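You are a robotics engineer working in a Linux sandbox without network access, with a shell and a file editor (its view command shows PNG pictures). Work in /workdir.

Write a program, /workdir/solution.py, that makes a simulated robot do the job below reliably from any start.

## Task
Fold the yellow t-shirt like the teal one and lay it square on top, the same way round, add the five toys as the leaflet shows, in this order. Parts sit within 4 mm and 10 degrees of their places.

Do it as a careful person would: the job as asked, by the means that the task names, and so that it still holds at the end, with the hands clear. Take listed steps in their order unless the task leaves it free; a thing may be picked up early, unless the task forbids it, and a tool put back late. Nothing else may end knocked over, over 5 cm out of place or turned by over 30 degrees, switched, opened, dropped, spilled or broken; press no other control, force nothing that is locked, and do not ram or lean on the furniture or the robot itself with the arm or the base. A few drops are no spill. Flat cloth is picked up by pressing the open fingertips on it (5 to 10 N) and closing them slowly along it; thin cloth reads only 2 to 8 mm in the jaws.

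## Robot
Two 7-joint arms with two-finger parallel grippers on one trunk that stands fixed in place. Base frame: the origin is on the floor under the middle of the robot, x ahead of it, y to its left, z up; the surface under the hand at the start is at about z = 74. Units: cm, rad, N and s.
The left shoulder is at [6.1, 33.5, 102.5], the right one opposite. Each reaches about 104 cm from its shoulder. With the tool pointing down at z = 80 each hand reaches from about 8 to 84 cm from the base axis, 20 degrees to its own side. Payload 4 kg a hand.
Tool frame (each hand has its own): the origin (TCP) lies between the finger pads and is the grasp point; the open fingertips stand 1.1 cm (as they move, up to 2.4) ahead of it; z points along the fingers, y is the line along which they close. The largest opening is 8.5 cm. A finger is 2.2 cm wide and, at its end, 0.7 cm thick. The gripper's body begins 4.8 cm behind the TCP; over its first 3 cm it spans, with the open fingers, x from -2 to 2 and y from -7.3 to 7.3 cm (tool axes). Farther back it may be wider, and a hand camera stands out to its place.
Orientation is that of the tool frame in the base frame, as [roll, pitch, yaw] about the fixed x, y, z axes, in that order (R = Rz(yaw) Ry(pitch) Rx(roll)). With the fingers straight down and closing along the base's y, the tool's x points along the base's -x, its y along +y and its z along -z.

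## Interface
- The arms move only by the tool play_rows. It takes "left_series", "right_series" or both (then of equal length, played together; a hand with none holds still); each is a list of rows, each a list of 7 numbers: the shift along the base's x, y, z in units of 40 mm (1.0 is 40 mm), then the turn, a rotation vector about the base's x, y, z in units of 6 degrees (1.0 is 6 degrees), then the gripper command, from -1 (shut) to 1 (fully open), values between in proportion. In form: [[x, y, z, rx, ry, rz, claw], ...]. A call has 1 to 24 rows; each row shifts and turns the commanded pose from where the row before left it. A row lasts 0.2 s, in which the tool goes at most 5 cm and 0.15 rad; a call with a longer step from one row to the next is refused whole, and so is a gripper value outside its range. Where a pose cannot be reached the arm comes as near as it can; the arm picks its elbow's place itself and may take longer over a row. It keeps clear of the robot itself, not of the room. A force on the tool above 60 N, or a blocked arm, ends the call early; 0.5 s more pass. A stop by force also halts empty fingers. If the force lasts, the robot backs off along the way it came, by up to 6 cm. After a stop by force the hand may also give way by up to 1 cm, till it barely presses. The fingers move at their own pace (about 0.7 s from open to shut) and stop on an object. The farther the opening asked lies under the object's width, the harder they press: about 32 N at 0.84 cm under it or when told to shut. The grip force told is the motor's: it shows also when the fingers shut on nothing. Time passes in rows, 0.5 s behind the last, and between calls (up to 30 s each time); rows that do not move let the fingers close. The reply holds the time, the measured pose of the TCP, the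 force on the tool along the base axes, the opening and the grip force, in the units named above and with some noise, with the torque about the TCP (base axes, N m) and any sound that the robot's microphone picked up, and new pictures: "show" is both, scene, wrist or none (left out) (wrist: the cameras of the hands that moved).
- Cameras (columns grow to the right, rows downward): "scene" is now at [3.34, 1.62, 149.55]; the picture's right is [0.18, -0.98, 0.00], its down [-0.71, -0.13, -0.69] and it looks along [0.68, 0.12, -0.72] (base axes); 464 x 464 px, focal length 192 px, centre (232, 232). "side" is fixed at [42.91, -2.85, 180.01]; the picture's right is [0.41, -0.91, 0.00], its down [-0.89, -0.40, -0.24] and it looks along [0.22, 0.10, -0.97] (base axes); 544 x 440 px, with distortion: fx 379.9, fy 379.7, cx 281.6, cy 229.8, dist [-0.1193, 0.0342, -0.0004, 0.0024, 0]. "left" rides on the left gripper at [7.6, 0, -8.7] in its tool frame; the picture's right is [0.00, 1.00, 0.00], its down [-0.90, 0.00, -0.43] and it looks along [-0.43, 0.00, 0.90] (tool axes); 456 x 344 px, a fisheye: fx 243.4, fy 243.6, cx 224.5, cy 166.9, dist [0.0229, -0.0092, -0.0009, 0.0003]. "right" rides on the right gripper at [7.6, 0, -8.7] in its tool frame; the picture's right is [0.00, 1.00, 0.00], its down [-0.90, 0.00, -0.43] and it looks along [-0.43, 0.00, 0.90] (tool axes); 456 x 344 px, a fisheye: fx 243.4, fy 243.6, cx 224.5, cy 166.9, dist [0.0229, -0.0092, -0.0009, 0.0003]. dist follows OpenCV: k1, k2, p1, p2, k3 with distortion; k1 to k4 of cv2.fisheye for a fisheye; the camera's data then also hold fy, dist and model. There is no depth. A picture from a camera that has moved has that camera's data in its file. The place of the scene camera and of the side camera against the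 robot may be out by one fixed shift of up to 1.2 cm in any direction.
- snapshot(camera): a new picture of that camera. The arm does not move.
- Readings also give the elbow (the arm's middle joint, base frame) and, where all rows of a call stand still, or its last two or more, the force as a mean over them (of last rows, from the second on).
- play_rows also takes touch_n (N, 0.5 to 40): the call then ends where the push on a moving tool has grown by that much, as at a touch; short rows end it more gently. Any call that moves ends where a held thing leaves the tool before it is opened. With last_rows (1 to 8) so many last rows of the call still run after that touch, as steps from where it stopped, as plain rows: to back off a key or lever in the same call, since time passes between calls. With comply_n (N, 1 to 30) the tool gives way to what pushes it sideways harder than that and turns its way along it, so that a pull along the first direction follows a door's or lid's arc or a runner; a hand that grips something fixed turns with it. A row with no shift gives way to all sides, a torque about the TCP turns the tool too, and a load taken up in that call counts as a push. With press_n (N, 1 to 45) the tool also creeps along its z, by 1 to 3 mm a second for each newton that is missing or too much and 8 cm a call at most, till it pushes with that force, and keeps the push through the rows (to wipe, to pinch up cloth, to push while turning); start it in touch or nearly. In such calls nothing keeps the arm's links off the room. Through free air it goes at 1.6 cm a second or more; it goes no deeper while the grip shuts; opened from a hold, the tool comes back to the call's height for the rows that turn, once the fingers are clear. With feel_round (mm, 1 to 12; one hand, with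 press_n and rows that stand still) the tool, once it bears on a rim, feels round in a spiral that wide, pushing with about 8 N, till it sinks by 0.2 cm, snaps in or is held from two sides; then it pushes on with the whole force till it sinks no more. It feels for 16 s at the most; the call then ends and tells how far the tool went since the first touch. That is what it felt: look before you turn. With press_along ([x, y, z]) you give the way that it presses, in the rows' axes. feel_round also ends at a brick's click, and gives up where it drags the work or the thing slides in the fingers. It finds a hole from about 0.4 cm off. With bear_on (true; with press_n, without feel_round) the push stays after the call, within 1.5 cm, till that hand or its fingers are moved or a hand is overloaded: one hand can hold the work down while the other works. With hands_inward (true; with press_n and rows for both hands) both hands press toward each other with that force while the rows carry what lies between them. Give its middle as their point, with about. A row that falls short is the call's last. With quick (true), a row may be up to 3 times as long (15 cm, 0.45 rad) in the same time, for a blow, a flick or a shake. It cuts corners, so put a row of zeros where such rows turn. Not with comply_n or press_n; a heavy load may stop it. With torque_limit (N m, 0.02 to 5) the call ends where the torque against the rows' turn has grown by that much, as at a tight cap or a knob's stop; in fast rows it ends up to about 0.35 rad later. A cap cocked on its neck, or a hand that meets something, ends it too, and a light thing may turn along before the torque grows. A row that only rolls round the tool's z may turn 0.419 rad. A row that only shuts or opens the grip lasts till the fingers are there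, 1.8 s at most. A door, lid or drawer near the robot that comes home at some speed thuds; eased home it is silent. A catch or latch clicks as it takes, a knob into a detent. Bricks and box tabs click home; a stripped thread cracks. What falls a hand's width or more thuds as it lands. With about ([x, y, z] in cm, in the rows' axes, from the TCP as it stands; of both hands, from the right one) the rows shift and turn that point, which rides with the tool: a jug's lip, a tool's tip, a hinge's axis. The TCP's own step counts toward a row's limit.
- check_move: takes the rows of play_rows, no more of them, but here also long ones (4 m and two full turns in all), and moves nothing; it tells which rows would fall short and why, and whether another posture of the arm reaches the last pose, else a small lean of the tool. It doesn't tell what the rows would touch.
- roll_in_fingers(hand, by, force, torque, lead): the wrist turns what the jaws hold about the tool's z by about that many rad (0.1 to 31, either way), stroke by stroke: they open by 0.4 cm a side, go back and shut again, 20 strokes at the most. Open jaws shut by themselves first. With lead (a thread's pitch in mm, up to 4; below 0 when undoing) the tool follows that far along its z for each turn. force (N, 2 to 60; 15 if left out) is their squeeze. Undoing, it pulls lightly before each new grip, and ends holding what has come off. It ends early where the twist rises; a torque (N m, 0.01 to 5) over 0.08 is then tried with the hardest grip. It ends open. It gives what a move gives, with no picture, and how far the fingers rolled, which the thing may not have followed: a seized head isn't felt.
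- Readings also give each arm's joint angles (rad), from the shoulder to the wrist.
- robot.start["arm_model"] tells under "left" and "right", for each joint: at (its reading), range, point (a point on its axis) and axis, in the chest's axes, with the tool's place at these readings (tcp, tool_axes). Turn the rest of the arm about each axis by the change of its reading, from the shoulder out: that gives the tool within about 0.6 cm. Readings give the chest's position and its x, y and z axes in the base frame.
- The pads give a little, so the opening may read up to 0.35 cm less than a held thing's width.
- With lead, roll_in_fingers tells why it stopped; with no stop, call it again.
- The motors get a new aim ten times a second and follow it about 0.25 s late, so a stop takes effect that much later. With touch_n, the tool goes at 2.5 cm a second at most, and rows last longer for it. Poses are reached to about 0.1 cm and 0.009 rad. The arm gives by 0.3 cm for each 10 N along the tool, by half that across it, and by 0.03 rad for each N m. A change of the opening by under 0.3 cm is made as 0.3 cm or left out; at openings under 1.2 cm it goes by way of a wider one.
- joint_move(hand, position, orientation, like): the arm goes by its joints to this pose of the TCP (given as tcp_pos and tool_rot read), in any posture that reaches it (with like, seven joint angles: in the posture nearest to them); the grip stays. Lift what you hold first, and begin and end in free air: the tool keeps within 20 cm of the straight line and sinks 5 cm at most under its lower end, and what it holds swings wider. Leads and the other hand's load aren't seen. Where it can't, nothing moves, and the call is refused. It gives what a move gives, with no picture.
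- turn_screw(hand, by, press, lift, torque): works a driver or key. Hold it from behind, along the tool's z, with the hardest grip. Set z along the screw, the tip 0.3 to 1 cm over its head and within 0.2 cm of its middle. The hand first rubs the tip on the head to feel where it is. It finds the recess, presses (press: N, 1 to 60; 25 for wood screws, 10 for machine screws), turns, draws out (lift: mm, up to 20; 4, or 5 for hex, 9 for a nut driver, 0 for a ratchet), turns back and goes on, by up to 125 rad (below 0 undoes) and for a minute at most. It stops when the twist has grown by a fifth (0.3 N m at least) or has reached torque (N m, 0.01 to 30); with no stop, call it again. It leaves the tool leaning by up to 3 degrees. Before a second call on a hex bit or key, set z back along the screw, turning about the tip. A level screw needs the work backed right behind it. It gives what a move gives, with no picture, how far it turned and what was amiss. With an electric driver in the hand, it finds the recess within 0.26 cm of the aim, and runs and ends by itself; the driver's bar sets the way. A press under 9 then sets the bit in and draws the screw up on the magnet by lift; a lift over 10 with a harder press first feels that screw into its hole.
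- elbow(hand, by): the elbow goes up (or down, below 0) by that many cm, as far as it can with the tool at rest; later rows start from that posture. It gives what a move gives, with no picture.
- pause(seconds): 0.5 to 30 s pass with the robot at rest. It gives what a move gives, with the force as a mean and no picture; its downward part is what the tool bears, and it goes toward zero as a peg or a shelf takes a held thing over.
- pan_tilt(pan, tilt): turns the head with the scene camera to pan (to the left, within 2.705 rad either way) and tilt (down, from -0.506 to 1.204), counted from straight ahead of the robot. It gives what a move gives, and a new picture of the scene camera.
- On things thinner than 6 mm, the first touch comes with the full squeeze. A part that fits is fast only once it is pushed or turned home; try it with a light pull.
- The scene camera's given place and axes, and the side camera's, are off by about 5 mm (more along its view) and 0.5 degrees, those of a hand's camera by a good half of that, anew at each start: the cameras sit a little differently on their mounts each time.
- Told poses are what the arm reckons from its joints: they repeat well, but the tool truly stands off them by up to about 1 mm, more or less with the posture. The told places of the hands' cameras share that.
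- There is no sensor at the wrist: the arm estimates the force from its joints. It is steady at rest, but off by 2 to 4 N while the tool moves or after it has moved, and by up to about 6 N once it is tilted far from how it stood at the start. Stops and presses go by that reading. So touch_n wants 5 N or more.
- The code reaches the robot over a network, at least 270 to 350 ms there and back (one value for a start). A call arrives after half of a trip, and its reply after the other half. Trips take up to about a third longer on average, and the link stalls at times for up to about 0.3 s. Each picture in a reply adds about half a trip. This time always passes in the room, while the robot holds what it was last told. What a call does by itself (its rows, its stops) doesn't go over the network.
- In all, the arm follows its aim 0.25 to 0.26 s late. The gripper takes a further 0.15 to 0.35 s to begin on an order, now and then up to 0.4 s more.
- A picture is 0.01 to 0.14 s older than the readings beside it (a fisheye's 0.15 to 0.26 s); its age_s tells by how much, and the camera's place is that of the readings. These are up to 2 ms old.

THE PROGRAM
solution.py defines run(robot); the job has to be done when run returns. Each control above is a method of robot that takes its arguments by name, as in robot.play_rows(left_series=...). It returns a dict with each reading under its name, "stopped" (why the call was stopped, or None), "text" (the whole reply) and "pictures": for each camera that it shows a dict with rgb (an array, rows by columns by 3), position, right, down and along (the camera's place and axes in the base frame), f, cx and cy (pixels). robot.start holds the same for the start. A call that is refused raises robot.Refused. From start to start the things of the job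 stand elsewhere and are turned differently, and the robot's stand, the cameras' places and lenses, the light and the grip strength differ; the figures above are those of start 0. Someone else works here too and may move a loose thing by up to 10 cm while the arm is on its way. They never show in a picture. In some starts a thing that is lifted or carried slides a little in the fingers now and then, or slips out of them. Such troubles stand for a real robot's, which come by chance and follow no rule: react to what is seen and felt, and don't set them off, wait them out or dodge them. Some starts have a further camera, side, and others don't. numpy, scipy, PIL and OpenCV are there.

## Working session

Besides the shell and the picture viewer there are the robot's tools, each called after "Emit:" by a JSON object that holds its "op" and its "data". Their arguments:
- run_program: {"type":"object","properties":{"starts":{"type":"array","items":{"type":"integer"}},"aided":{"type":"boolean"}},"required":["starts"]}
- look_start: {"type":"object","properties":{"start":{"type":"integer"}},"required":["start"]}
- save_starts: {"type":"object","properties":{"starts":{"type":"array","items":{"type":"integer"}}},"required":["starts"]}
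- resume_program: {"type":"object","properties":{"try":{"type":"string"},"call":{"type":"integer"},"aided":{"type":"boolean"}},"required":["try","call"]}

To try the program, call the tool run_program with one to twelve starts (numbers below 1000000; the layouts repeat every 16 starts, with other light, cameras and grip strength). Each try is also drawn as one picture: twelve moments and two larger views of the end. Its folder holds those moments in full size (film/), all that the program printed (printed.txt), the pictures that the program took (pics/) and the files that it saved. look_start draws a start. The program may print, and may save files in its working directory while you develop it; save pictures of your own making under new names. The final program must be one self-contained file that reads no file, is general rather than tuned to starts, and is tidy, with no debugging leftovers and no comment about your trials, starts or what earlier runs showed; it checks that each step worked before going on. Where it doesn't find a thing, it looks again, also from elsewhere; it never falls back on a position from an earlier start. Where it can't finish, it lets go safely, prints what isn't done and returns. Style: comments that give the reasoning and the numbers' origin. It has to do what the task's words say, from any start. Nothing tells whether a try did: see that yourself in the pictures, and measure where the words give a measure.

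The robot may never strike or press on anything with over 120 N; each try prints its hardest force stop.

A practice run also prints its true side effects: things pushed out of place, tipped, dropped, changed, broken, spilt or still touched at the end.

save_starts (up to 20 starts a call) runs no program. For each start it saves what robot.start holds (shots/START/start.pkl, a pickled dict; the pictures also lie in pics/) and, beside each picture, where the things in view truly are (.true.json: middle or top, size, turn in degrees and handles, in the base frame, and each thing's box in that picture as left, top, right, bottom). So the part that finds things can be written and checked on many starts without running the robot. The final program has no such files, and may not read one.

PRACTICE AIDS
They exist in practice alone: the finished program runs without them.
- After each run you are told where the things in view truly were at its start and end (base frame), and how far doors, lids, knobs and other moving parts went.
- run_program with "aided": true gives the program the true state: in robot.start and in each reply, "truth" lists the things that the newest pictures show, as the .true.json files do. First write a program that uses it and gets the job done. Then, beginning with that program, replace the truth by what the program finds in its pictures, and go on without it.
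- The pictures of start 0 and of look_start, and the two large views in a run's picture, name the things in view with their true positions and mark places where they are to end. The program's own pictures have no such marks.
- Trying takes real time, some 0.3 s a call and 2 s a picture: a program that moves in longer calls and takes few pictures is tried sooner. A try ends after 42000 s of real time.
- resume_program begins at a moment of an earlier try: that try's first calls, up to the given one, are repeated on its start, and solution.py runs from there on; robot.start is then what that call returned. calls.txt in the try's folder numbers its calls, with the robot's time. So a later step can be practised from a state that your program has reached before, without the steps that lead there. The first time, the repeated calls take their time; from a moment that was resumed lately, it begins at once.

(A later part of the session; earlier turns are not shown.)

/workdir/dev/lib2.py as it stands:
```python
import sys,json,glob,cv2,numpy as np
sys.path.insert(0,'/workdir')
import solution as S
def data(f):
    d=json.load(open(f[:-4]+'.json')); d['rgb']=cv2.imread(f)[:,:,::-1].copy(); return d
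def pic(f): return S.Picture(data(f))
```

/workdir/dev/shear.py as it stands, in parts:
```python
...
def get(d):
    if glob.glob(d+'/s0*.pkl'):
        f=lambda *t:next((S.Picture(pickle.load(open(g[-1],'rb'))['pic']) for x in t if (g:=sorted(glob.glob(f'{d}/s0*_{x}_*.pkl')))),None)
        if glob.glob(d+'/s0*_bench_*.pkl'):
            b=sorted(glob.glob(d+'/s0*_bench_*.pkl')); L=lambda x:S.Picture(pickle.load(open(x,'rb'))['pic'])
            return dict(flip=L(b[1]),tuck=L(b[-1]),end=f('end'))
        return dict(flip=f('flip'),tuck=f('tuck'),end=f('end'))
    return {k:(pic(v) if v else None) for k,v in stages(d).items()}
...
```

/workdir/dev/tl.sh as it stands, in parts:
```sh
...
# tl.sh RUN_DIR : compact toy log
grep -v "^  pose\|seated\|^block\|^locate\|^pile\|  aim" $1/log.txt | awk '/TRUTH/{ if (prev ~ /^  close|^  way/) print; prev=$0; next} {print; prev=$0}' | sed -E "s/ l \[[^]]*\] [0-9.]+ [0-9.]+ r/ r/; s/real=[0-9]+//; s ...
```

Emit:
{"op": "run_program", "data": {"starts": [224,225,226,227,229,230,231,233,235,237,238,239], "aided": true}}

```text
start 224: the program ran to its end; ended at 178 s after 65 calls; force stops 0; side effects: none; picture: runs/021_start224/film.png
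truly, at the start (base frame, cm): yellow t-shirt middle [77.9, 41.2, 74.2], its own corners (two of the hem, then the upper outer ends) [[54.2, 25.4, 74.2], [55.4, 58.7, 74.2], [90.3, 66.0, 74.3], [88.5, 15.6, 74.3]], the middle of its top edge [98.2, 40.5, 74.2], 100% lying open; bubble bottle middle [62.8, -26.8, 78.6], turned 46.0 degrees; kaleidoscope middle [76.6, -32.7, 79.2], turned 96.0 degrees; dough tub middle [51.0, -34.9, 77.3], turned 103.0 degrees; sidewalk chalk middle [72.3, -27.2, 78.5], turned -17.0 degrees; bead tube middle [64.9, -35.9, 77.9], turned -39.0 degrees; gift tray middle [65.0, -5.5, 75.8], turned -90.0 degrees; folded teal t-shirt middle [64.9, -2.3, 75.4], turned -90.0 degrees
truly, at the end (base frame, cm): yellow t-shirt middle [63.9, -2.0, 77.9], its own corners (two of the hem, then the upper outer ends) [[71.3, -0.4, 77.4], [73.3, -8.8, 77.4], [68.3, 0.6, 78.4], [70.9, -6.2, 78.7]], the middle of its top edge [74.8, -1.7, 76.6], 27% lying open; bubble bottle middle [62.8, -26.8, 78.6], turned 46.0 degrees; kaleidoscope middle [76.6, -32.7, 79.2], turned 96.0 degrees; dough tub middle [51.0, -34.9, 77.3], turned 103.0 degrees; sidewalk chalk middle [72.3, -27.2, 78.5], turned -17.0 degrees; bead tube middle [64.9, -35.9, 77.9], turned -39.0 degrees; folded teal t-shirt middle [64.9, -2.3, 75.4], turned -90.0 degrees; gift tray middle [65.0, -5.5, 75.8], turned -90.0 degrees; gift tray leaflet middle [97.6, -9.5, 87.3], turned -102.0 degrees
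{'A': 0, 'B': 0, 'C': -3, 'D': 8.6} []
[]

start 225: the program ran to its end; ended at 183 s after 64 calls; force stops 0; side effects: none; picture: runs/021_start225/film.png
truly, at the start (base frame, cm): yellow t-shirt middle [68.3, 42.2, 74.2], its own corners (two of the hem, then the upper outer ends) [[48.4, 21.8, 74.2], [42.6, 54.6, 74.2], [75.2, 69.1, 74.3], [84.0, 19.4, 74.3]], the middle of its top edge [88.3, 45.8, 74.2], 100% lying open; bubble bottle middle [49.7, -26.0, 78.6], turned -110.0 degrees; kaleidoscope middle [56.4, -28.3, 79.2], turned 142.0 degrees; dough tub middle [55.9, -39.9, 77.3], turned -31.0 degrees; sidewalk chalk middle [44.0, -27.5, 78.5], turned -125.0 degrees; bead tube middle [39.0, -38.1, 77.9], turned -78.0 degrees; folded teal t-shirt middle [54.9, -2.3, 75.4], turned -90.0 degrees; gift tray middle [55.0, -5.5, 75.8], turned -90.0 degrees; gift tray leaflet middle [87.0, -12.2, 87.3], turned -101.0 degrees
truly, at the end (base frame, cm): yellow t-shirt middle [53.5, -2.1, 77.9], its own corners (two of the hem, then the upper outer ends) [[61.0, -1.8, 77.4], [63.7, -11.5, 77.4], [55.0, 3.6, 77.7], [60.3, -6.6, 78.0]], the middle of its top edge [64.8, -2.7, 76.6], 28% lying open; bubble bottle middle [49.7, -26.0, 78.6], turned -110.0 degrees; kaleidoscope middle [56.4, -28.3, 79.2], turned 142.0 degrees; dough tub middle [55.9, -39.9, 77.3], turned -31.0 degrees; sidewalk chalk middle [44.0, -27.5, 78.5], turned -125.0 degrees; bead tube middle [39.0, -38.1, 77.9], turned -78.0 degrees; folded teal t-shirt middle [54.9, -2.3, 75.4], turned -90.0 degrees; gift tray middle [55.0, -5.5, 75.8], turned -90.0 degrees; gift tray leaflet middle [87.0, -12.2, 87.3], turned -101.0 degrees
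{'A': 1.5, 'B': 0, 'C': -3, 'D': 7.9} []
[]

start 226: the program ran to its end; ended at 190 s after 64 calls; force stops 0; side effects: none; picture: runs/021_start226/film.png
truly, at the start (base frame, cm): yellow t-shirt middle [70.1, 43.5, 74.2], its own corners (two of the hem, then the upper outer ends) [[46.0, 28.3, 74.2], [48.0, 61.5, 74.2], [83.2, 67.9, 74.3], [80.0, 17.6, 74.3]], the middle of its top edge [90.3, 42.2, 74.2], 100% lying open; bubble bottle middle [67.3, -29.7, 78.6], turned 159.0 degrees; kaleidoscope middle [72.0, -36.3, 79.2], turned 60.0 degrees; dough tub middle [47.2, -28.9, 77.3], turned 53.0 degrees; sidewalk chalk middle [64.6, -41.2, 78.5], turned 164.0 degrees; bead tube middle [45.0, -38.4, 77.9], turned -122.0 degrees; folded teal t-shirt middle [59.9, -2.3, 75.4], turned -90.0 degrees; gift tray middle [60.0, -5.5, 75.8], turned -90.0 degrees
truly, at the end (base frame, cm): yellow t-shirt middle [58.6, -2.1, 77.9], its own corners (two of the hem, then the upper outer ends) [[66.1, 0.6, 77.3], [67.4, -9.0, 78.1], [62.0, 1.4, 79.0], [65.0, -5.7, 78.2]], the middle of its top edge [69.4, -1.8, 76.6], 27% lying open; bubble bottle middle [67.3, -29.7, 78.6], turned 159.0 degrees; kaleidoscope middle [72.0, -36.3, 79.2], turned 60.0 degrees; dough tub middle [47.2, -28.9, 77.3], turned 53.0 degrees; sidewalk chalk middle [64.6, -41.2, 78.5], turned 164.0 degrees; bead tube middle [45.0, -38.4, 77.9], turned -122.0 degrees; folded teal t-shirt middle [59.9, -2.3, 75.4], turned -90.0 degrees; gift tray middle [60.0, -5.5, 75.8], turned -90.0 degrees; gift tray leaflet middle [90.9, -13.2, 87.3], turned -76.0 degrees
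{'A': 0, 'B': 1.2, 'C': -3, 'D': 7.9} []
[]

start 227: the program ran to its end; ended at 181 s after 64 calls; force stops 0; side effects: none; picture: runs/021_start227/film.png
truly, at the start (base frame, cm): yellow t-shirt middle [67.3, 39.9, 74.2], its own corners (two of the hem, then the upper outer ends) [[45.5, 21.4, 74.2], [42.9, 54.6, 74.2], [76.8, 65.9, 74.3], [80.7, 15.6, 74.3]], the middle of its top edge [87.5, 41.4, 74.2], 100% lying open; bubble bottle middle [60.3, -37.1, 78.6], turned 83.0 degrees; kaleidoscope middle [53.8, -25.4, 79.2], turned -126.0 degrees; dough tub middle [47.9, -36.4, 77.3], turned -126.0 degrees; sidewalk chalk middle [60.3, -25.9, 78.5], turned -13.0 degrees; bead tube middle [43.6, -27.6, 77.9], turned -107.0 degrees; folded teal t-shirt middle [54.9, -2.3, 75.4], turned -90.0 degrees; gift tray middle [55.0, -5.5, 75.8], turned -90.0 degrees
truly, at the end (base frame, cm): yellow t-shirt middle [54.7, -1.9, 77.8], its own corners (two of the hem, then the upper outer ends) [[60.8, 1.0, 77.1], [60.9, -5.6, 77.9], [61.4, 0.9, 77.0], [62.2, -3.2, 77.3]], the middle of its top edge [66.9, -2.6, 75.4], 30% lying open; bubble bottle middle [60.3, -37.1, 78.6], turned 83.0 degrees; kaleidoscope middle [53.8, -25.4, 79.2], turned -126.0 degrees; dough tub middle [47.9, -36.4, 77.3], turned -126.0 degrees; sidewalk chalk middle [60.3, -25.9, 78.5], turned -13.0 degrees; bead tube middle [43.6, -27.6, 77.9], turned -107.0 degrees; folded teal t-shirt middle [54.9, -2.3, 75.4], turned -90.0 degrees; gift tray middle [55.0, -5.5, 75.8], turned -90.0 degrees; gift tray leaflet middle [92.8, -10.5, 87.3], turned -88.0 degrees
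{'A': 1.5, 'B': 1.2, 'C': -3, 'D': 8.6} []
[]

start 229: the program ran to its end; ended at 182 s after 64 calls; force stops 0; side effects: none; picture: runs/021_start229/film.png
truly, at the start (base frame, cm): yellow t-shirt middle [72.8, 36.1, 74.2], its own corners (two of the hem, then the upper outer ends) [[50.2, 18.8, 74.2], [49.1, 52.0, 74.2], [83.5, 61.7, 74.3], [85.1, 11.3, 74.3]], the middle of its top edge [93.1, 36.8, 74.2], 100% lying open; bubble bottle middle [75.5, -45.8, 78.6], turned 70.0 degrees; kaleidoscope middle [46.2, -46.8, 79.2], turned 7.0 degrees; dough tub middle [58.5, -46.2, 77.3], turned 87.0 degrees; sidewalk chalk middle [54.5, -39.2, 78.5], turned -77.0 degrees; bead tube middle [73.0, -38.0, 77.9], turned 54.0 degrees; gift tray middle [60.0, -15.5, 75.8], turned -90.0 degrees; folded teal t-shirt middle [59.9, -12.3, 75.4], turned -90.0 degrees
truly, at the end (base frame, cm): yellow t-shirt middle [58.9, -11.3, 77.7], its own corners (two of the hem, then the upper outer ends) [[66.9, -9.2, 77.5], [67.4, -17.3, 77.6], [64.1, -9.3, 78.2], [66.2, -12.9, 77.1]], the middle of its top edge [70.0, -9.7, 76.6], 30% lying open; bubble bottle middle [75.5, -45.8, 78.6], turned 70.0 degrees; kaleidoscope middle [46.2, -46.8, 79.2], turned 7.0 degrees; dough tub middle [58.5, -46.2, 77.3], turned 87.0 degrees; sidewalk chalk middle [54.5, -39.2, 78.5], turned -77.0 degrees; bead tube middle [73.0, -38.0, 77.9], turned 54.0 degrees; folded teal t-shirt middle [59.9, -12.3, 75.4], turned -90.0 degrees; gift tray middle [60.0, -15.5, 75.8], turned -90.0 degrees; gift tray leaflet middle [90.3, -21.0, 87.3], turned -92.0 degrees
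{'A': 0, 'B': 0, 'C': -6, 'D': 7.9} []
[]

start 230: the program ran to its end; ended at 193 s after 64 calls; force stops 0; side effects: none; picture: runs/021_start230/film.png
truly, at the start (base frame, cm): yellow t-shirt middle [72.9, 40.0, 74.2], its own corners (two of the hem, then the upper outer ends) [[53.6, 19.0, 74.2], [46.9, 51.6, 74.2], [79.0, 67.0, 74.3], [89.2, 17.5, 74.3]], the middle of its top edge [92.7, 44.0, 74.2], 100% lying open; bubble bottle middle [69.4, -32.5, 78.6], turned -29.0 degrees; kaleidoscope middle [54.0, -36.0, 79.2], turned 122.0 degrees; dough tub middle [45.6, -32.4, 77.3], turned -59.0 degrees; sidewalk chalk middle [61.5, -30.1, 78.5], turned -133.0 degrees; bead tube middle [66.4, -40.9, 77.9], turned -54.0 degrees; gift tray middle [60.0, -10.5, 75.8], turned -90.0 degrees; folded teal t-shirt middle [59.9, -7.3, 75.4], turned -90.0 degrees; gift tray leaflet middle [89.8, -19.9, 87.3], turned -84.0 degrees
truly, at the end (base frame, cm): yellow t-shirt middle [58.3, -7.9, 78.0], its own corners (two of the hem, then the upper outer ends) [[65.3, -8.0, 77.2], [66.8, -13.7, 77.6], [60.9, -4.0, 77.5], [64.7, -12.1, 78.0]], the middle of its top edge [69.8, -7.9, 76.6], 28% lying open; bubble bottle middle [69.4, -32.5, 78.6], turned -29.0 degrees; kaleidoscope middle [54.0, -36.0, 79.2], turned 122.0 degrees; dough tub middle [45.6, -32.4, 77.3], turned -59.0 degrees; sidewalk chalk middle [61.5, -30.1, 78.5], turned -133.0 degrees; bead tube middle [66.4, -40.9, 77.9], turned -54.0 degrees; folded teal t-shirt middle [59.9, -7.3, 75.4], turned -90.0 degrees; gift tray middle [60.0, -10.5, 75.8], turned -90.0 degrees; gift tray leaflet middle [89.8, -19.9, 87.3], turned -84.0 degrees
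{'A': 1.5, 'B': 0, 'C': -6, 'D': 8.6} []
[]

start 231: the program ran to its end; ended at 181 s after 64 calls; force stops 0; side effects: none; picture: runs/021_start231/film.png
truly, at the start (base frame, cm): yellow t-shirt middle [67.6, 33.2, 74.2], its own corners (two of the hem, then the upper outer ends) [[45.0, 15.9, 74.2], [44.0, 49.2, 74.2], [78.3, 58.8, 74.3], [79.8, 8.3, 74.3]], the middle of its top edge [87.9, 33.8, 74.2], 100% lying open; bubble bottle middle [54.6, -42.5, 78.6], turned 127.0 degrees; kaleidoscope middle [58.3, -35.6, 79.2], turned 28.0 degrees; dough tub middle [60.9, -50.2, 77.3], turned -94.0 degrees; sidewalk chalk middle [44.6, -46.5, 78.5], turned -154.0 degrees; bead tube middle [77.0, -47.9, 77.9], turned -77.0 degrees; gift tray middle [60.0, -15.5, 75.8], turned -90.0 degrees; folded teal t-shirt middle [59.9, -12.3, 75.4], turned -90.0 degrees
truly, at the end (base frame, cm): yellow t-shirt middle [58.4, -12.1, 77.9], its own corners (two of the hem, then the upper outer ends) [[66.3, -10.9, 77.7], [66.0, -17.7, 76.8], [62.7, -7.5, 78.8], [65.0, -15.6, 78.7]], the middle of its top edge [69.3, -10.7, 76.6], 28% lying open; bubble bottle middle [54.6, -42.5, 78.6], turned 127.0 degrees; kaleidoscope middle [58.3, -35.6, 79.2], turned 28.0 degrees; dough tub middle [60.9, -50.2, 77.3], turned -94.0 degrees; sidewalk chalk middle [44.6, -46.5, 78.5], turned -154.0 degrees; bead tube middle [77.0, -47.9, 77.9], turned -77.0 degrees; folded teal t-shirt middle [59.9, -12.3, 75.4], turned -90.0 degrees; gift tray middle [60.0, -15.5, 75.8], turned -90.0 degrees; gift tray leaflet middle [97.1, -17.3, 87.3], turned -89.0 degrees
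{'A': 0, 'B': 1.2, 'C': -6, 'D': 8.6} []
[]

start 233: the program ran to its end; ended at 190 s after 69 calls; force stops 0; side effects: none; picture: runs/021_start233/film.png
truly, at the start (base frame, cm): yellow t-shirt middle [73.8, 36.0, 74.2], its own corners (two of the hem, then the upper outer ends) [[50.2, 20.0, 74.2], [51.1, 53.3, 74.2], [86.0, 60.9, 74.3], [84.5, 10.5, 74.3]], the middle of its top edge [94.1, 35.4, 74.2], 100% lying open; bubble bottle middle [50.0, -30.4, 78.6], turned 4.0 degrees; kaleidoscope middle [59.1, -33.3, 79.2], turned 80.0 degrees; dough tub middle [64.9, -41.5, 77.3], turned -106.0 degrees; sidewalk chalk middle [72.1, -37.7, 78.5], turned -121.0 degrees; bead tube middle [79.3, -43.6, 77.9], turned -14.0 degrees; folded teal t-shirt middle [59.9, -7.3, 75.4], turned -90.0 degrees; gift tray middle [60.0, -10.5, 75.8], turned -90.0 degrees
truly, at the end (base frame, cm): yellow t-shirt middle [58.6, -6.8, 77.9], its own corners (two of the hem, then the upper outer ends) [[66.4, -3.8, 76.6], [67.0, -10.0, 77.0], [62.9, -6.2, 77.2], [65.2, -8.6, 78.5]], the middle of its top edge [69.7, -5.4, 76.6], 29% lying open; bubble bottle middle [50.0, -30.4, 78.6], turned 4.0 degrees; kaleidoscope middle [59.1, -33.3, 79.2], turned 80.0 degrees; dough tub middle [64.9, -41.5, 77.3], turned -106.0 degrees; sidewalk chalk middle [72.1, -37.7, 78.5], turned -121.0 degrees; bead tube middle [79.3, -43.6, 77.9], turned -14.0 degrees; folded teal t-shirt middle [59.9, -7.3, 75.4], turned -90.0 degrees; gift tray middle [60.0, -10.5, 75.8], turned -90.0 degrees; gift tray leaflet middle [91.7, -16.9, 87.3], turned -84.0 degrees
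{'A': 1.5, 'B': 1.2, 'C': -6, 'D': 7.9} []
[]

start 235: the program ran to its end; ended at 173 s after 64 calls; force stops 0; side effects: none; picture: runs/021_start235/film.png
truly, at the start (base frame, cm): yellow t-shirt middle [75.4, 28.4, 74.2], its own corners (two of the hem, then the upper outer ends) [[51.4, 13.0, 74.2], [53.1, 46.2, 74.2], [88.2, 53.0, 74.3], [85.6, 2.6, 74.3]], the middle of its top edge [95.7, 27.3, 74.2], 100% lying open; bubble bottle middle [51.1, -45.7, 78.6], turned -57.0 degrees; kaleidoscope middle [71.0, -46.6, 79.2], turned 56.0 degrees; dough tub middle [60.4, -43.6, 77.3], turned -53.0 degrees; sidewalk chalk middle [50.8, -52.1, 78.5], turned -1.0 degrees; bead tube middle [67.7, -55.6, 77.9], turned 83.0 degrees; gift tray middle [65.0, -20.5, 75.8], turned -90.0 degrees; folded teal t-shirt middle [64.9, -17.3, 75.4], turned -90.0 degrees
truly, at the end (base frame, cm): yellow t-shirt middle [64.0, -17.8, 77.8], its own corners (two of the hem, then the upper outer ends) [[70.5, -16.3, 77.1], [72.3, -19.9, 77.0], [68.3, -12.9, 78.5], [70.6, -21.2, 78.1]], the middle of its top edge [75.7, -18.2, 76.6], 29% lying open; bubble bottle middle [51.1, -45.7, 78.6], turned -57.0 degrees; kaleidoscope middle [71.0, -46.6, 79.2], turned 56.0 degrees; dough tub middle [60.4, -43.6, 77.3], turned -53.0 degrees; sidewalk chalk middle [50.8, -52.1, 78.5], turned -1.0 degrees; bead tube middle [67.7, -55.6, 77.9], turned 83.0 degrees; folded teal t-shirt middle [64.9, -17.3, 75.4], turned -90.0 degrees; gift tray middle [65.0, -20.5, 75.8], turned -90.0 degrees; gift tray leaflet middle [97.3, -28.3, 87.3], turned -74.0 degrees
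{'A': 1.5, 'B': 0, 'C': -3, 'D': 7.9} []
[]

start 237: the program ran to its end; ended at 175 s after 65 calls; force stops 0; side effects: none; picture: runs/021_start237/film.png
truly, at the start (base frame, cm): yellow t-shirt middle [59.9, 46.6, 74.2], its own corners (two of the hem, then the upper outer ends) [[37.0, 29.6, 74.2], [36.5, 62.9, 74.2], [71.0, 72.0, 74.3], [71.7, 21.6, 74.3]], the middle of its top edge [80.2, 46.9, 74.2], 100% lying open; bubble bottle middle [72.1, -35.1, 78.6], turned -16.0 degrees; kaleidoscope middle [52.8, -26.3, 79.2], turned -175.0 degrees; dough tub middle [38.7, -28.2, 77.3], turned -15.0 degrees; sidewalk chalk middle [35.4, -34.0, 78.5], turned 68.0 degrees; bead tube middle [59.8, -30.8, 77.9], turned 9.0 degrees; folded teal t-shirt middle [49.9, 2.7, 75.4], turned -90.0 degrees; gift tray middle [50.0, -0.5, 75.8], turned -90.0 degrees; gift tray leaflet middle [82.0, -7.7, 87.3], turned -108.0 degrees
truly, at the end (base frame, cm): yellow t-shirt middle [48.5, 3.0, 77.9], its own corners (two of the hem, then the upper outer ends) [[55.5, 3.0, 77.0], [55.4, -5.2, 77.2], [52.9, 7.1, 78.2], [55.7, -0.2, 78.0]], the middle of its top edge [60.0, 4.2, 76.6], 30% lying open; bubble bottle middle [72.1, -35.1, 78.6], turned -16.0 degrees; kaleidoscope middle [52.8, -26.3, 79.2], turned -175.0 degrees; dough tub middle [38.7, -28.2, 77.3], turned -15.0 degrees; sidewalk chalk middle [35.4, -34.0, 78.5], turned 68.0 degrees; bead tube middle [59.8, -30.8, 77.9], turned 9.0 degrees; folded teal t-shirt middle [49.9, 2.7, 75.4], turned -90.0 degrees; gift tray middle [50.0, -0.5, 75.8], turned -90.0 degrees; gift tray leaflet middle [82.0, -7.7, 87.3], turned -108.0 degrees
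{'A': 0, 'B': 0, 'C': -6, 'D': 8.6} []
[]

start 238: the program ran to its end; ended at 190 s after 64 calls; force stops 0; side effects: none; picture: runs/021_start238/film.png
truly, at the start (base frame, cm): yellow t-shirt middle [58.8, 33.3, 74.2], its own corners (two of the hem, then the upper outer ends) [[38.1, 13.7, 74.2], [33.6, 46.6, 74.2], [66.7, 59.9, 74.3], [73.6, 9.9, 74.3]], the middle of its top edge [78.9, 36.1, 74.2], 100% lying open; bubble bottle middle [58.5, -50.2, 78.6], turned -57.0 degrees; kaleidoscope middle [61.1, -36.0, 79.2], turned -2.0 degrees; dough tub middle [41.4, -36.5, 77.3], turned 140.0 degrees; sidewalk chalk middle [34.9, -37.6, 78.5], turned 15.0 degrees; bead tube middle [50.1, -44.8, 77.9], turned 120.0 degrees; folded teal t-shirt middle [49.9, -12.3, 75.4], turned -90.0 degrees; gift tray middle [50.0, -15.5, 75.8], turned -90.0 degrees
truly, at the end (base frame, cm): yellow t-shirt middle [48.6, -12.1, 78.0], its own corners (two of the hem, then the upper outer ends) [[57.0, -10.7, 77.7], [59.5, -17.7, 77.3], [52.4, -6.8, 78.0], [54.0, -16.4, 78.9]], the middle of its top edge [58.7, -11.9, 76.6], 26% lying open; bubble bottle middle [58.5, -50.2, 78.6], turned -57.0 degrees; kaleidoscope middle [61.1, -36.0, 79.2], turned -2.0 degrees; dough tub middle [41.4, -36.5, 77.3], turned 140.0 degrees; sidewalk chalk middle [34.9, -37.6, 78.5], turned 15.0 degrees; bead tube middle [50.1, -44.8, 77.9], turned 120.0 degrees; folded teal t-shirt middle [49.9, -12.3, 75.4], turned -90.0 degrees; gift tray middle [50.0, -15.5, 75.8], turned -90.0 degrees; gift tray leaflet middle [82.6, -24.2, 87.3], turned -99.0 degrees
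{'A': 1.5, 'B': 1.2, 'C': -6, 'D': 8.6} []
[]

start 239: the program ran to its end; ended at 175 s after 64 calls; force stops 0; side effects: none; picture: runs/021_start239/film.png
truly, at the start (base frame, cm): yellow t-shirt middle [64.4, 29.7, 74.2], its own corners (two of the hem, then the upper outer ends) [[43.2, 10.6, 74.2], [39.6, 43.7, 74.2], [73.1, 56.0, 74.3], [78.5, 5.9, 74.3]], the middle of its top edge [84.6, 31.9, 74.2], 100% lying open; bubble bottle middle [48.7, -44.6, 78.6], turned 177.0 degrees; kaleidoscope middle [68.2, -49.3, 79.2], turned 10.0 degrees; dough tub middle [41.5, -48.0, 77.3], turned 76.0 degrees; sidewalk chalk middle [71.7, -43.6, 78.5], turned 67.0 degrees; bead tube middle [57.5, -47.8, 77.9], turned -150.0 degrees; gift tray middle [55.0, -20.5, 75.8], turned -90.0 degrees; folded teal t-shirt middle [54.9, -17.3, 75.4], turned -90.0 degrees
truly, at the end (base frame, cm): yellow t-shirt middle [53.6, -17.3, 78.1], its own corners (two of the hem, then the upper outer ends) [[60.1, -16.9, 78.6], [62.9, -22.5, 77.9], [56.9, -15.6, 77.9], [60.2, -22.0, 78.8]], the middle of its top edge [64.3, -17.4, 76.6], 26% lying open; bubble bottle middle [48.7, -44.6, 78.6], turned 177.0 degrees; kaleidoscope middle [68.2, -49.3, 79.2], turned 10.0 degrees; dough tub middle [41.5, -48.0, 77.3], turned 76.0 degrees; sidewalk chalk middle [71.7, -43.6, 78.5], turned 67.0 degrees; bead tube middle [57.5, -47.8, 77.9], turned -150.0 degrees; folded teal t-shirt middle [54.9, -17.3, 75.4], turned -90.0 degrees; gift tray middle [55.0, -20.5, 75.8], turned -90.0 degrees; gift tray leaflet middle [88.1, -30.3, 87.3], turned -82.0 degrees
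{'A': 0, 'B': 1.2, 'C': -3, 'D': 7.9} []
[]
```

```bash
cd /workdir; sed -i "s/end=f('end'))\n        return dict(flip=f/X/" dev/shear.py; python3 - <<'E'
p='/workdir/dev/shear.py'; s=open(p).read()
s=s.replace("return dict(flip=L(b[1]),tuck=L(b[-1]),end=f('end'))","e=sorted(glob.glob(d+'/s0*_end_*.pkl')); return dict(flip=L(b[1]),tuck=L(b[-1]),end=L(e[int(os.environ.get('END',0))]) if e else None)")
open(p,'w').write(s)
E
python3 dev/shear.py 021 | cut -c1-170; END=-1 python3 dev/shear.py 021 | cut -c1-9,92-170 | head -15; for d in runs/021_start*; do echo -n "${d##*start} "; head -1 $d/log.txt | tr '\n' ' '; grep -h 'TRUTH end' $d/log.txt | grep -o "top_z': [0-9.]*" | tr '\n' ' '; grep -h '^packet' $d/log.txt | grep -o "out by': [0-9.]*" | tr '\n' ' '; echo; done; END=-1 python3 dev/stage2.py 021 end 6; cp view/end.png view/end_b.png; python3 dev/stage2.py 021 end 6; python3 - <<'E'
import cv2,numpy as np
a,b=cv2.imread('/workdir/view/end.png'),cv2.imread('/workdir/view/end_b.png'); h=a.shape[0]//2
cv2.imwrite('/workdir/view/end.png',cv2.resize(np.vstack([a[:h],b[:h],a[h:],b[h:]]),None,fx=0.8,fy=0.8,interpolation=cv2.INTER_AREA))
E
```

```text
        f_righ  f_yaw  f_hem    yaw    off    wid  taper    hem   tips    cac   coff    len   Ecac  Eneck Eneck_     EL     ER  Enear   Emid    Ewn    Ewf     Eu   Erel
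021  224    9.3   -3.4  -10.3    2.5    0.0   16.9    0.0   -8.9   -4.6   -2.8    0.4   42.7   -1.8    0.6    9.0    7.1   -6.4    0.7    0.3   16.1   19.9  -11.0    0.2
021  225    9.7   -3.0  -11.6    2.0   -0.8   17.1   -1.3   -7.9   -6.1   -5.8    0.3   42.4   -5.0   -0.4    9.2    3.1   -6.4   -1.2   -0.0   17.5   20.2  -10.8    0.1
021  226    9.0   -2.7   -8.8   -1.3   -0.2   16.8   -1.0   -5.1   -3.9   -1.2    0.1   41.7   -1.3   -0.0    8.2    4.9   -5.4    0.5   -0.1   17.4   20.3  -12.0    0.0
021  227    8.9   -2.4   -7.7   -1.0    0.0   17.4    0.4   -4.8   12.5    0.6   -0.7   40.8   -3.1    0.5   12.6    7.0   -4.1    1.4    0.7   16.8   19.9  -10.0   -0.6
021  229    8.7   -3.2   -9.5   -1.4    0.4   17.0    0.2   -4.6   -2.7   -3.0    0.6   41.1    0.1    3.0    9.2    5.1   -3.6   -1.9    1.3   18.4   20.8  -10.8    1.6
021  230    8.9   -0.2  -10.0    2.0   -1.0   16.6   -0.5   -6.4   -3.0   -3.1   -0.2   42.4   -3.3   -0.6    8.7    3.1   -1.2   -2.5   -0.8   17.4   18.6  -11.8    0.1
021  231    9.5   -2.6   -8.9   -0.9   -0.1   16.1    0.8   -4.9   -3.3   -1.8    0.6   41.9    1.4    1.2    8.3    7.4   -1.4   -1.1   -0.1   17.1   19.5  -11.4    0.6
021  233    9.1   -4.1  -12.4   -3.3   -0.1   17.0    0.2   -1.7    1.2    0.1    0.0   41.3    3.8    1.4    9.1    6.3    1.2    0.3    0.1   17.5   18.9  -11.0    0.6
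021  235    8.9   -1.5   -7.3    0.8   -0.4   16.6    0.0   -0.9   -1.9   -1.7   -0.3   41.5   -3.7   -1.2    9.6    2.5   -5.2   -3.7   -0.8   16.9   19.1  -11.6   -0.4
021  237    8.7   -0.9   -8.3    2.0   -0.2   16.4   -1.2   -5.1   -5.2   -3.0    0.6   41.3   -0.8    1.8    8.9    5.6   -2.0    0.1    0.0   17.9   20.0  -11.0    1.3
021  238    7.7   -0.5  -10.4   -1.4   -0.6   16.7   -0.9   -5.2   -1.8   -1.6   -0.3   42.3   -0.6    0.4    8.4    4.7   -4.1   -0.5    0.7   16.3   18.8  -10.8   -0.2
021  239    8.3   -0.6  -10.2   -1.0   -0.3   16.7   -0.2   -5.6   -5.2   -3.5    0.4   42.4   -2.9   -0.0    8.3    7.5   -4.4    0.4    0.1   16.4   19.8  -11.6   -0.6
mean        8.9   -2.1   -9.6   -0.1   -0.3   16.8   -0.3   -5.1   -2.0   -2.2    0.1   41.8   -1.4    0.6    9.1    5.3   -3.6   -0.6    0.1   17.2   19.6  -11.2    0.2
sd          0.5    1.3    1.4    1.8    0.4    0.3    0.6    2.1    4.8    1.6    0.4    0.6    2.4    1.1    1.1    1.7    2.2    1.4    0.6    0.6    0.7    0.5    0.7
Ecac      -0.03  -0.41  -0.28  -0.64   0.52  -0.23   0.39   0.40   0.06   0.50   0.29  -0.31   1.00   0.68  -0.26   0.47   0.71   0.24   0.27   0.23  -0.10   0.04   0.54
Eneck     -0.06  -0.39  -0.10  -0.34   0.74   0.01   0.25   0.03   0.03   0.12   0.54  -0.45   0.68   1.00  -0.02   0.47   0.39   0.27   0.70   0.51   0.47   0.39   0.83
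Erel       0.19  -0.31  -0.12   0.02   0.42  -0.22  -0.01   0.01  -0.33  -0.19   0.68  -0.30   0.54   0.83  -0.27   0.04   0.39  -0.12   0.30   0.75   0.40   0.08   1.00
        f   Ecac  Eneck Eneck_     EL     ER  Enear   Emid    Ewn    Ewf     Eu   Erel
021  224 7   -1.8    0.4    9.0    5.0   -6.4    0.8    0.3   16.3   19.4  -11.0    0.2
021  225 4   -4.9   -0.6    9.2    1.4   -4.7   -1.7   -0.0   17.7   19.4  -10.8   -0.2
021  226 7   -1.2   -0.0    8.3    1.8   -4.0    0.5   -0.0   17.7   19.3  -12.0    0.3
021  227 8   -4.1    0.5   12.6    4.3   -3.2    0.9    0.8   17.0   19.1  -10.0   -0.5
021  229 1    0.1    3.0    9.3    4.2   -1.1   -2.1    1.2   18.6   20.1  -10.8    1.4
021  230 4   -3.3   -0.6    8.7    2.8   -1.0   -2.5   -0.8   17.5   18.5  -11.8    0.1
021  231 9    1.3    1.2    8.3    4.4   -1.1   -1.2   -0.1   17.3   18.8  -11.4    0.9
021  233 3    3.5    1.4    9.1    6.3    1.3    0.3    0.1   17.5   18.9  -11.0    0.6
021  235 5   -3.5   -1.4    9.6    1.1   -4.6   -3.7   -0.8   17.1   18.7  -11.6   -0.5
021  237 3   -0.1    1.6    8.9    4.0   -1.0    0.6    0.0   18.1   19.4  -11.0    1.3
021  238 3   -0.2    0.2    8.4    3.7   -3.1   -0.3    0.6   16.5   18.4  -10.8   -0.5
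021  239 4   -3.3   -0.2    8.4    4.4   -2.9    0.5    0.2   16.6   18.6  -11.6   -0.5
mean     8   -1.4    0.5    9.1    3.6   -2.6   -0.7    0.1   17.3   19.1  -11.2    0.2
sd       6    2.4    1.1    1.1    1.5    2.1    1.5    0.6    0.6    0.5    0.5    0.7
224 0 {'A': 0, 'B': 0, 'C': -3, 'D': 8.6} top_z': 80.3 top_z': 80.3 out by': 1.2 out by': 1.2 
225 1 {'A': 1.5, 'B': 0, 'C': -3, 'D': 7.9} top_z': 80.4 top_z': 80.4 out by': 1.2 out by': 1.2 
226 2 {'A': 0, 'B': 1.2, 'C': -3, 'D': 7.9} top_z': 80.2 top_z': 80.2 out by': 1.2 out by': 1.0 
227 3 {'A': 1.5, 'B': 1.2, 'C': -3, 'D': 8.6} top_z': 80.3 top_z': 80.3 out by': 0.8 out by': 0.8 
229 5 {'A': 0, 'B': 0, 'C': -6, 'D': 7.9} top_z': 80.0 top_z': 80.0 out by': 1.0 out by': 1.18 
230 6 {'A': 1.5, 'B': 0, 'C': -6, 'D': 8.6} top_z': 80.6 top_z': 80.6 out by': 1.0 out by': 1.0 
231 7 {'A': 0, 'B': 1.2, 'C': -6, 'D': 8.6} top_z': 80.2 top_z': 80.2 out by': 1.0 out by': 1.0 
233 9 {'A': 1.5, 'B': 1.2, 'C': -6, 'D': 7.9} top_z': 80.2 top_z': 80.2 out by': 1.02 out by': 1.02 
235 11 {'A': 1.5, 'B': 0, 'C': -3, 'D': 7.9} top_z': 80.3 top_z': 80.3 out by': 1.2 out by': 1.2 
237 13 {'A': 0, 'B': 0, 'C': -6, 'D': 8.6} top_z': 80.3 top_z': 80.3 out by': 1.2 out by': 1.2 
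238 14 {'A': 1.5, 'B': 1.2, 'C': -6, 'D': 8.6} top_z': 80.3 top_z': 80.3 out by': 0.8 out by': 0.84 
239 15 {'A': 0, 'B': 1.2, 'C': -3, 'D': 7.9} top_z': 80.6 top_z': 80.6 out by': 1.0 out by': 1.0 
```

View /workdir/view/end.png

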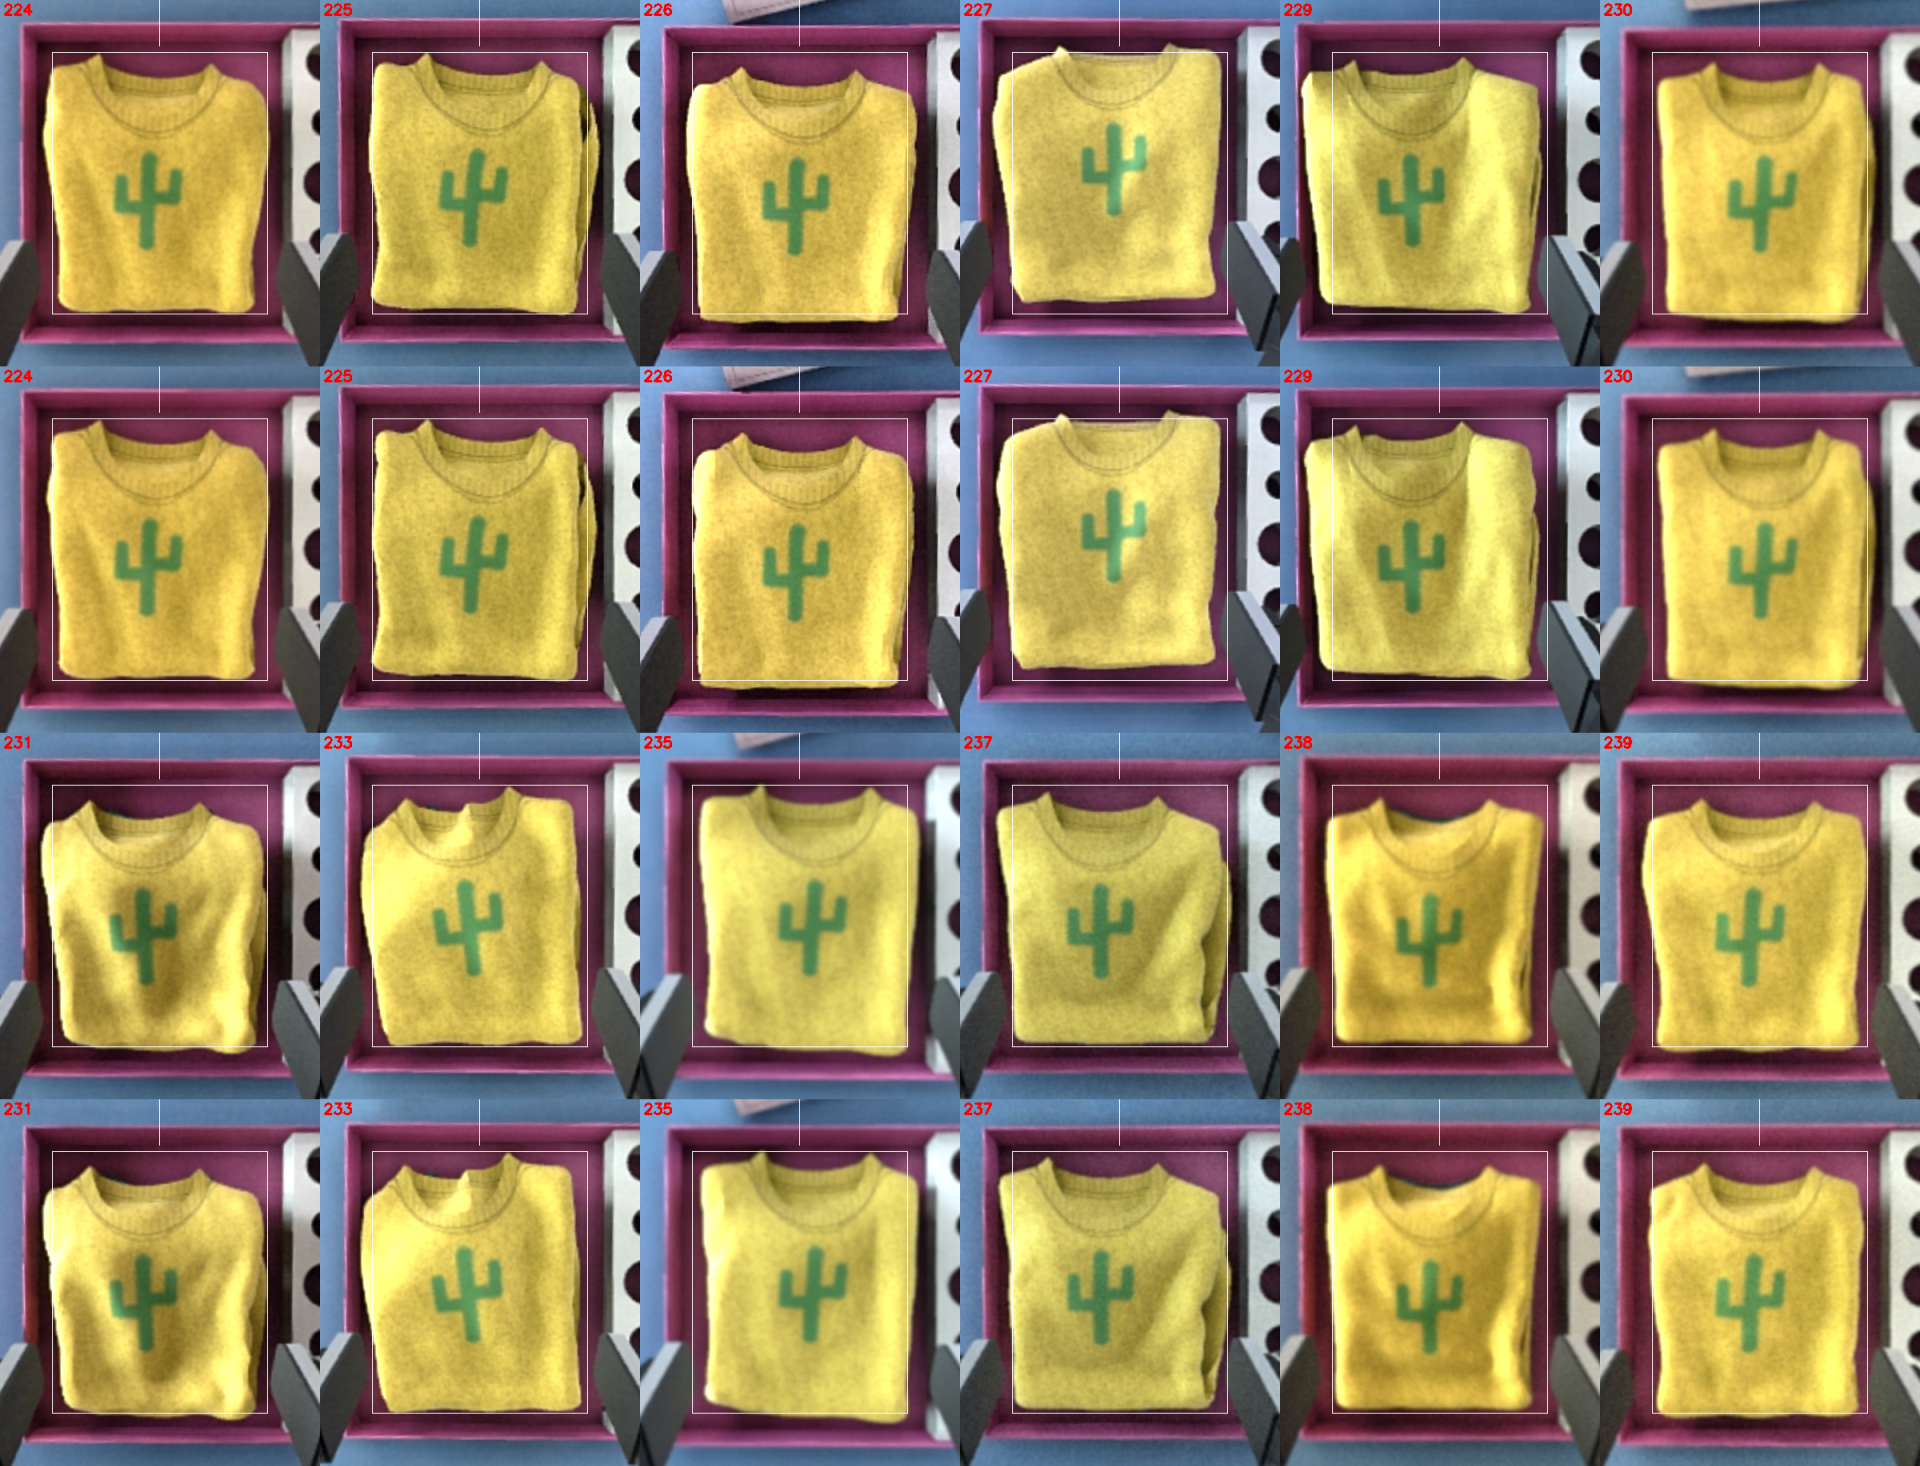

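```bash
cd /workdir; for s in 230 231 224; do echo == $s; grep -v -e seated -e '^block' runs/020_start$s/log.txt | sed -n '/SABOT/,$p' | grep -e SABOT -e nudge -e grasp -e stand -e stood -e stopped -e close -e 'set down' -e '  in ' -e travel -e pose -e fail | sed 's/stopped stopped in//; s/(right hand): the force on the tool changed.*/force/; s/real=.* r \[/[/' | cut -c1-170 | grep -v -e 'pose.*\[0. 0. 1.\]' | head -52; done
```

```text
== 230
  SABOTAGE chalk (-6, 'wall', 0) 0 0
   row 5 force
  pose chalk [58.98 -8.58 80.17] [ 0.01 -0.43  0.9 ] 0.35
  close chalk [59.03 -7.43 78.5 ] [0. 0. 1.] 0.31
  grasp [59.03 -7.43 81.5 ] [180. -15.   0.] 5.33
  pose chalk [59.   -8.61 80.31] [ 0.01 -0.43  0.9 ] 0.35
  close chalk [59.04 -7.37 78.5 ] [0. 0. 1.] 0.32
  grasp [59.04 -7.37 81.5 ] [180. -15.   0.] 5.33
  pose chalk [59.01 -7.37 79.  ] [-0.02 -0.64  0.77] 0.36
  close chalk [59.06 -7.11 78.29] [ 0.07 -0.37  0.92] 0.25
  pose chalk
failed t=563.1 [ 45.2 -34.7 103. ] 8.51 0.0
== 231
  SABOTAGE dough tub (6, 'wall', 180) 0 0
   row 6 (right hand): the held thing left the tool; the commanded pose is now the measured one
  pose chalk [ 42.67 -48.8   75.25] [0.62 0.78 0.  ] 0.58
  close dough tub [ 60.67 -49.94  77.3 ] [0. 0. 1.] 0.8
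  grasp [ 60.67 -49.94  79.9 ] [180. -15.   0.] 0.0
   row 10 force
  in 0.22 t=357.5 [ 60.  -27.8  80.3] 3.95 19.1
  pose chalk [ 42.61 -48.86  75.25] [0.62 0.79 0.  ] 0.61
  close chalk [ 44.62 -46.49  78.5 ] [0. 0. 1.] 0.89
  grasp [ 44.62 -46.49  81.5 ] [180. -15.   0.] 0.0
  in 0.20 t=412.6 [ 65.6 -27.9  81.9] 2.36 17.8
  close bead tube [ 76.97 -47.92  77.9 ] [0. 0. 1.] 0.68
  grasp [ 76.97 -47.92  80.3 ] [180. -15. -15.] 0.01
  SABOTAGE bead tube (0, -8, 70) 0 0
   row 8 force
  pose bead tube [ 75.31 -58.11  82.33] [-0.93  0.06  0.36] 0.72
  close bead tube [ 74.43 -62.46  88.76] [0.09 0.18 0.98] 0.0
  pose bead tube [ 75.5  -58.62  82.96] [-0.89 -0.13  0.43] 0.75
  close bead tube [ 70.05 -64.21  96.08] [0.75 0.08 0.66] 0.0
  pose bead tube [ 81.01 -63.41  75.75] [-0.65  0.76  0.  ] 0.52
  close bead tube [ 82.16 -66.97  75.75] [-0.84 -0.55  0.  ] 0.27
  pose bead tube [ 74.03 -56.64  84.55] [-0.89 -0.1   0.45] 0.72
  close bead tube [ 68.86 -62.78  97.51] [0.71 0.08 0.7 ] 0.0
  pose bead tube [ 79.49 -65.06  75.75] [-0.84  0.54  0.  ] 0.53
  close bead tube [ 80.7  -66.29  79.44] [-0.75  0.03  0.66] 0.49
failed t=647.0 [ 77.5 -59.1  89. ] 8.51 0.1
== 224
  SABOTAGE bubble bottle (-8, 'wall', 0) 0 0
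   row 6 force
  pose bubble bottle [ 62.63 -23.42  75.6 ] [1.   0.01 0.  ] 0.7
  close bubble bottle [ 62.58 -23.53  75.6 ] [1. 0. 0.] 0.62
  grasp [ 63.25 -23.53  76.87] [180.    12.     0.19] 3.37
  nudge [[55.8, -24.2, 77.1], [57.0, -24.2, 77.1], [60.0, -27.2, 77.1]] [0.1, 0.1, 0.1]
  pose bubble bottle [ 64.87 -23.68  75.6 ] [0.99 0.11 0.  ] 0.58
  close bubble bottle [ 64.92 -23.72  75.6 ] [0.99 0.17 0.  ] 0.64
  grasp [ 65.58 -23.61  76.87] [180.    12.     9.57] 2.48
   row 20 force
  nudge [[58.2, -24.2, 77.1], [59.4, -24.0, 77.1], [62.9, -26.5, 77.1]] [0.1, 0.1, 0.1]
  pose bubble bottle [ 68.07 -24.05  75.6 ] [0.98 0.19 0.  ] 0.5
  close bubble bottle [ 68.15 -24.05  75.6 ] [0.98 0.21 0.  ] 0.49
  grasp [ 66.1 -24.5  76.9] [-180.     0.  -167.7] 1.03
   row 22 force
  nudge [[61.2, -25.0, 77.1], [62.4, -24.7, 77.1], [65.9, -27.0, 77.1]] [0.1, 0.1, 0.1]
  pose bubble bottle [ 71.03 -24.18  75.6 ] [0.94 0.34 0.  ] 0.51
  close bubble bottle [ 71.11 -24.22  75.6 ] [0.94 0.34 0.  ] 0.62
  grasp [ 68.61 -25.11  76.78] [180.   -25.    19.63] 2.77
  nudge [[64.2, -26.2, 77.1], [65.3, -25.8, 77.1], [69.1, -27.6, 77.1]] [0.1, 0.1, 0.7]
  pose bubble bottle [ 73.97 -24.05  75.6 ] [0.96 0.27 0.  ] 0.55
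  close bubble bottle [ 74.12 -24.05  75.6 ] [0.98 0.22 0.  ] 0.58
  grasp [ 72.07 -24.5   76.9 ] [-180.      0.   -167.55] 2.89
  nudge [[66.9, -25.5, 77.1], [68.0, -25.3, 77.1], [70.3, -21.7, 77.1]] [0.1, 0.1, 2.0]
  pose bubble bottle [ 76.29 -23.42  75.6 ] [1.   0.04 0.  ] 0.58
  close bubble bottle [ 76.39 -23.44  75.6 ] [1.   0.03 0.  ] 0.66
  grasp [ 76.79 -23.43  76.9 ] [180.    0.    1.6] 0.75
   row 22 force
  nudge [[69.1, -23.3, 77.1], [70.3, -23.3, 77.1], [73.3, -26.2, 77.1]] [0.1, 0.1, 2.1]
  pose bubble bottle [ 78.89 -23.54  75.6 ] [0.96 0.29 0.  ] 0.49
  close bubble bottle [ 78.93 -23.5   75.6 ] [0.96 0.29 0.  ] 0.42
  grasp [ 76.92 -24.1   76.9 ] [180.     0.    16.61] 1.79
  stand 0.17 0.28 [ 76.97 -24.15  88.01] [ 61.22 -30.97  88.01] [ 61.22 -30.97  78.01] [ 1.8000e+02 -1.7000e-01  1.0618e+02]
   row 4 force
  stood t=609.6 [ 61.2 -30.9  77. ] 3.12 11.4
  pose bubble bottle [ 60.8  -28.73  75.6 ] [-0.3   0.96  0.  ] 0.55
  close bubble bottle [ 60.69 -28.79  75.6 ] [-0.3   0.95  0.  ] 0.57
  grasp [ 59.68 -25.57  76.87] [180.    12.   107.34] 0.26
  stand 0.12 0.13 [ 59.72 -25.44  87.08] [ 57.12 -30.07  87.08] [ 57.12 -30.07  83.08] [180.   -77.97  61.27]
   row 5 force
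  stood t=662.6 [ 57.1 -30.1  82. ] 3.12 12.8
  close bubble bottle [ 57.41 -28.78  78.6 ] [0. 0. 1.] 0.79
  grasp [ 57.41 -28.78  81.7 ] [180. -15.   0.] 0.0
   row 10 force
  in 0.22 t=712.4 [ 54.3 -17.1  82.1] 3.12 11.7
  close kaleidoscope [ 76.51 -32.59  79.25] [0. 0. 1.] 0.85
  grasp [ 76.51 -32.59  83.  ] [180. -15.   0.] 0.0
   row 11 force
  set down t=759.5 [ 69.8 -34.8  83.6] 2.88 19.7
  close kaleidoscope [ 69.96 -34.73  79.25] [0. 0. 1.] 0.83
  grasp [ 69.96 -34.73  83.  ] [180. -15.   0.] 0.0
  in 0.22 t=809.1 [ 59.9 -17.   83.4] 2.88 20.0
```

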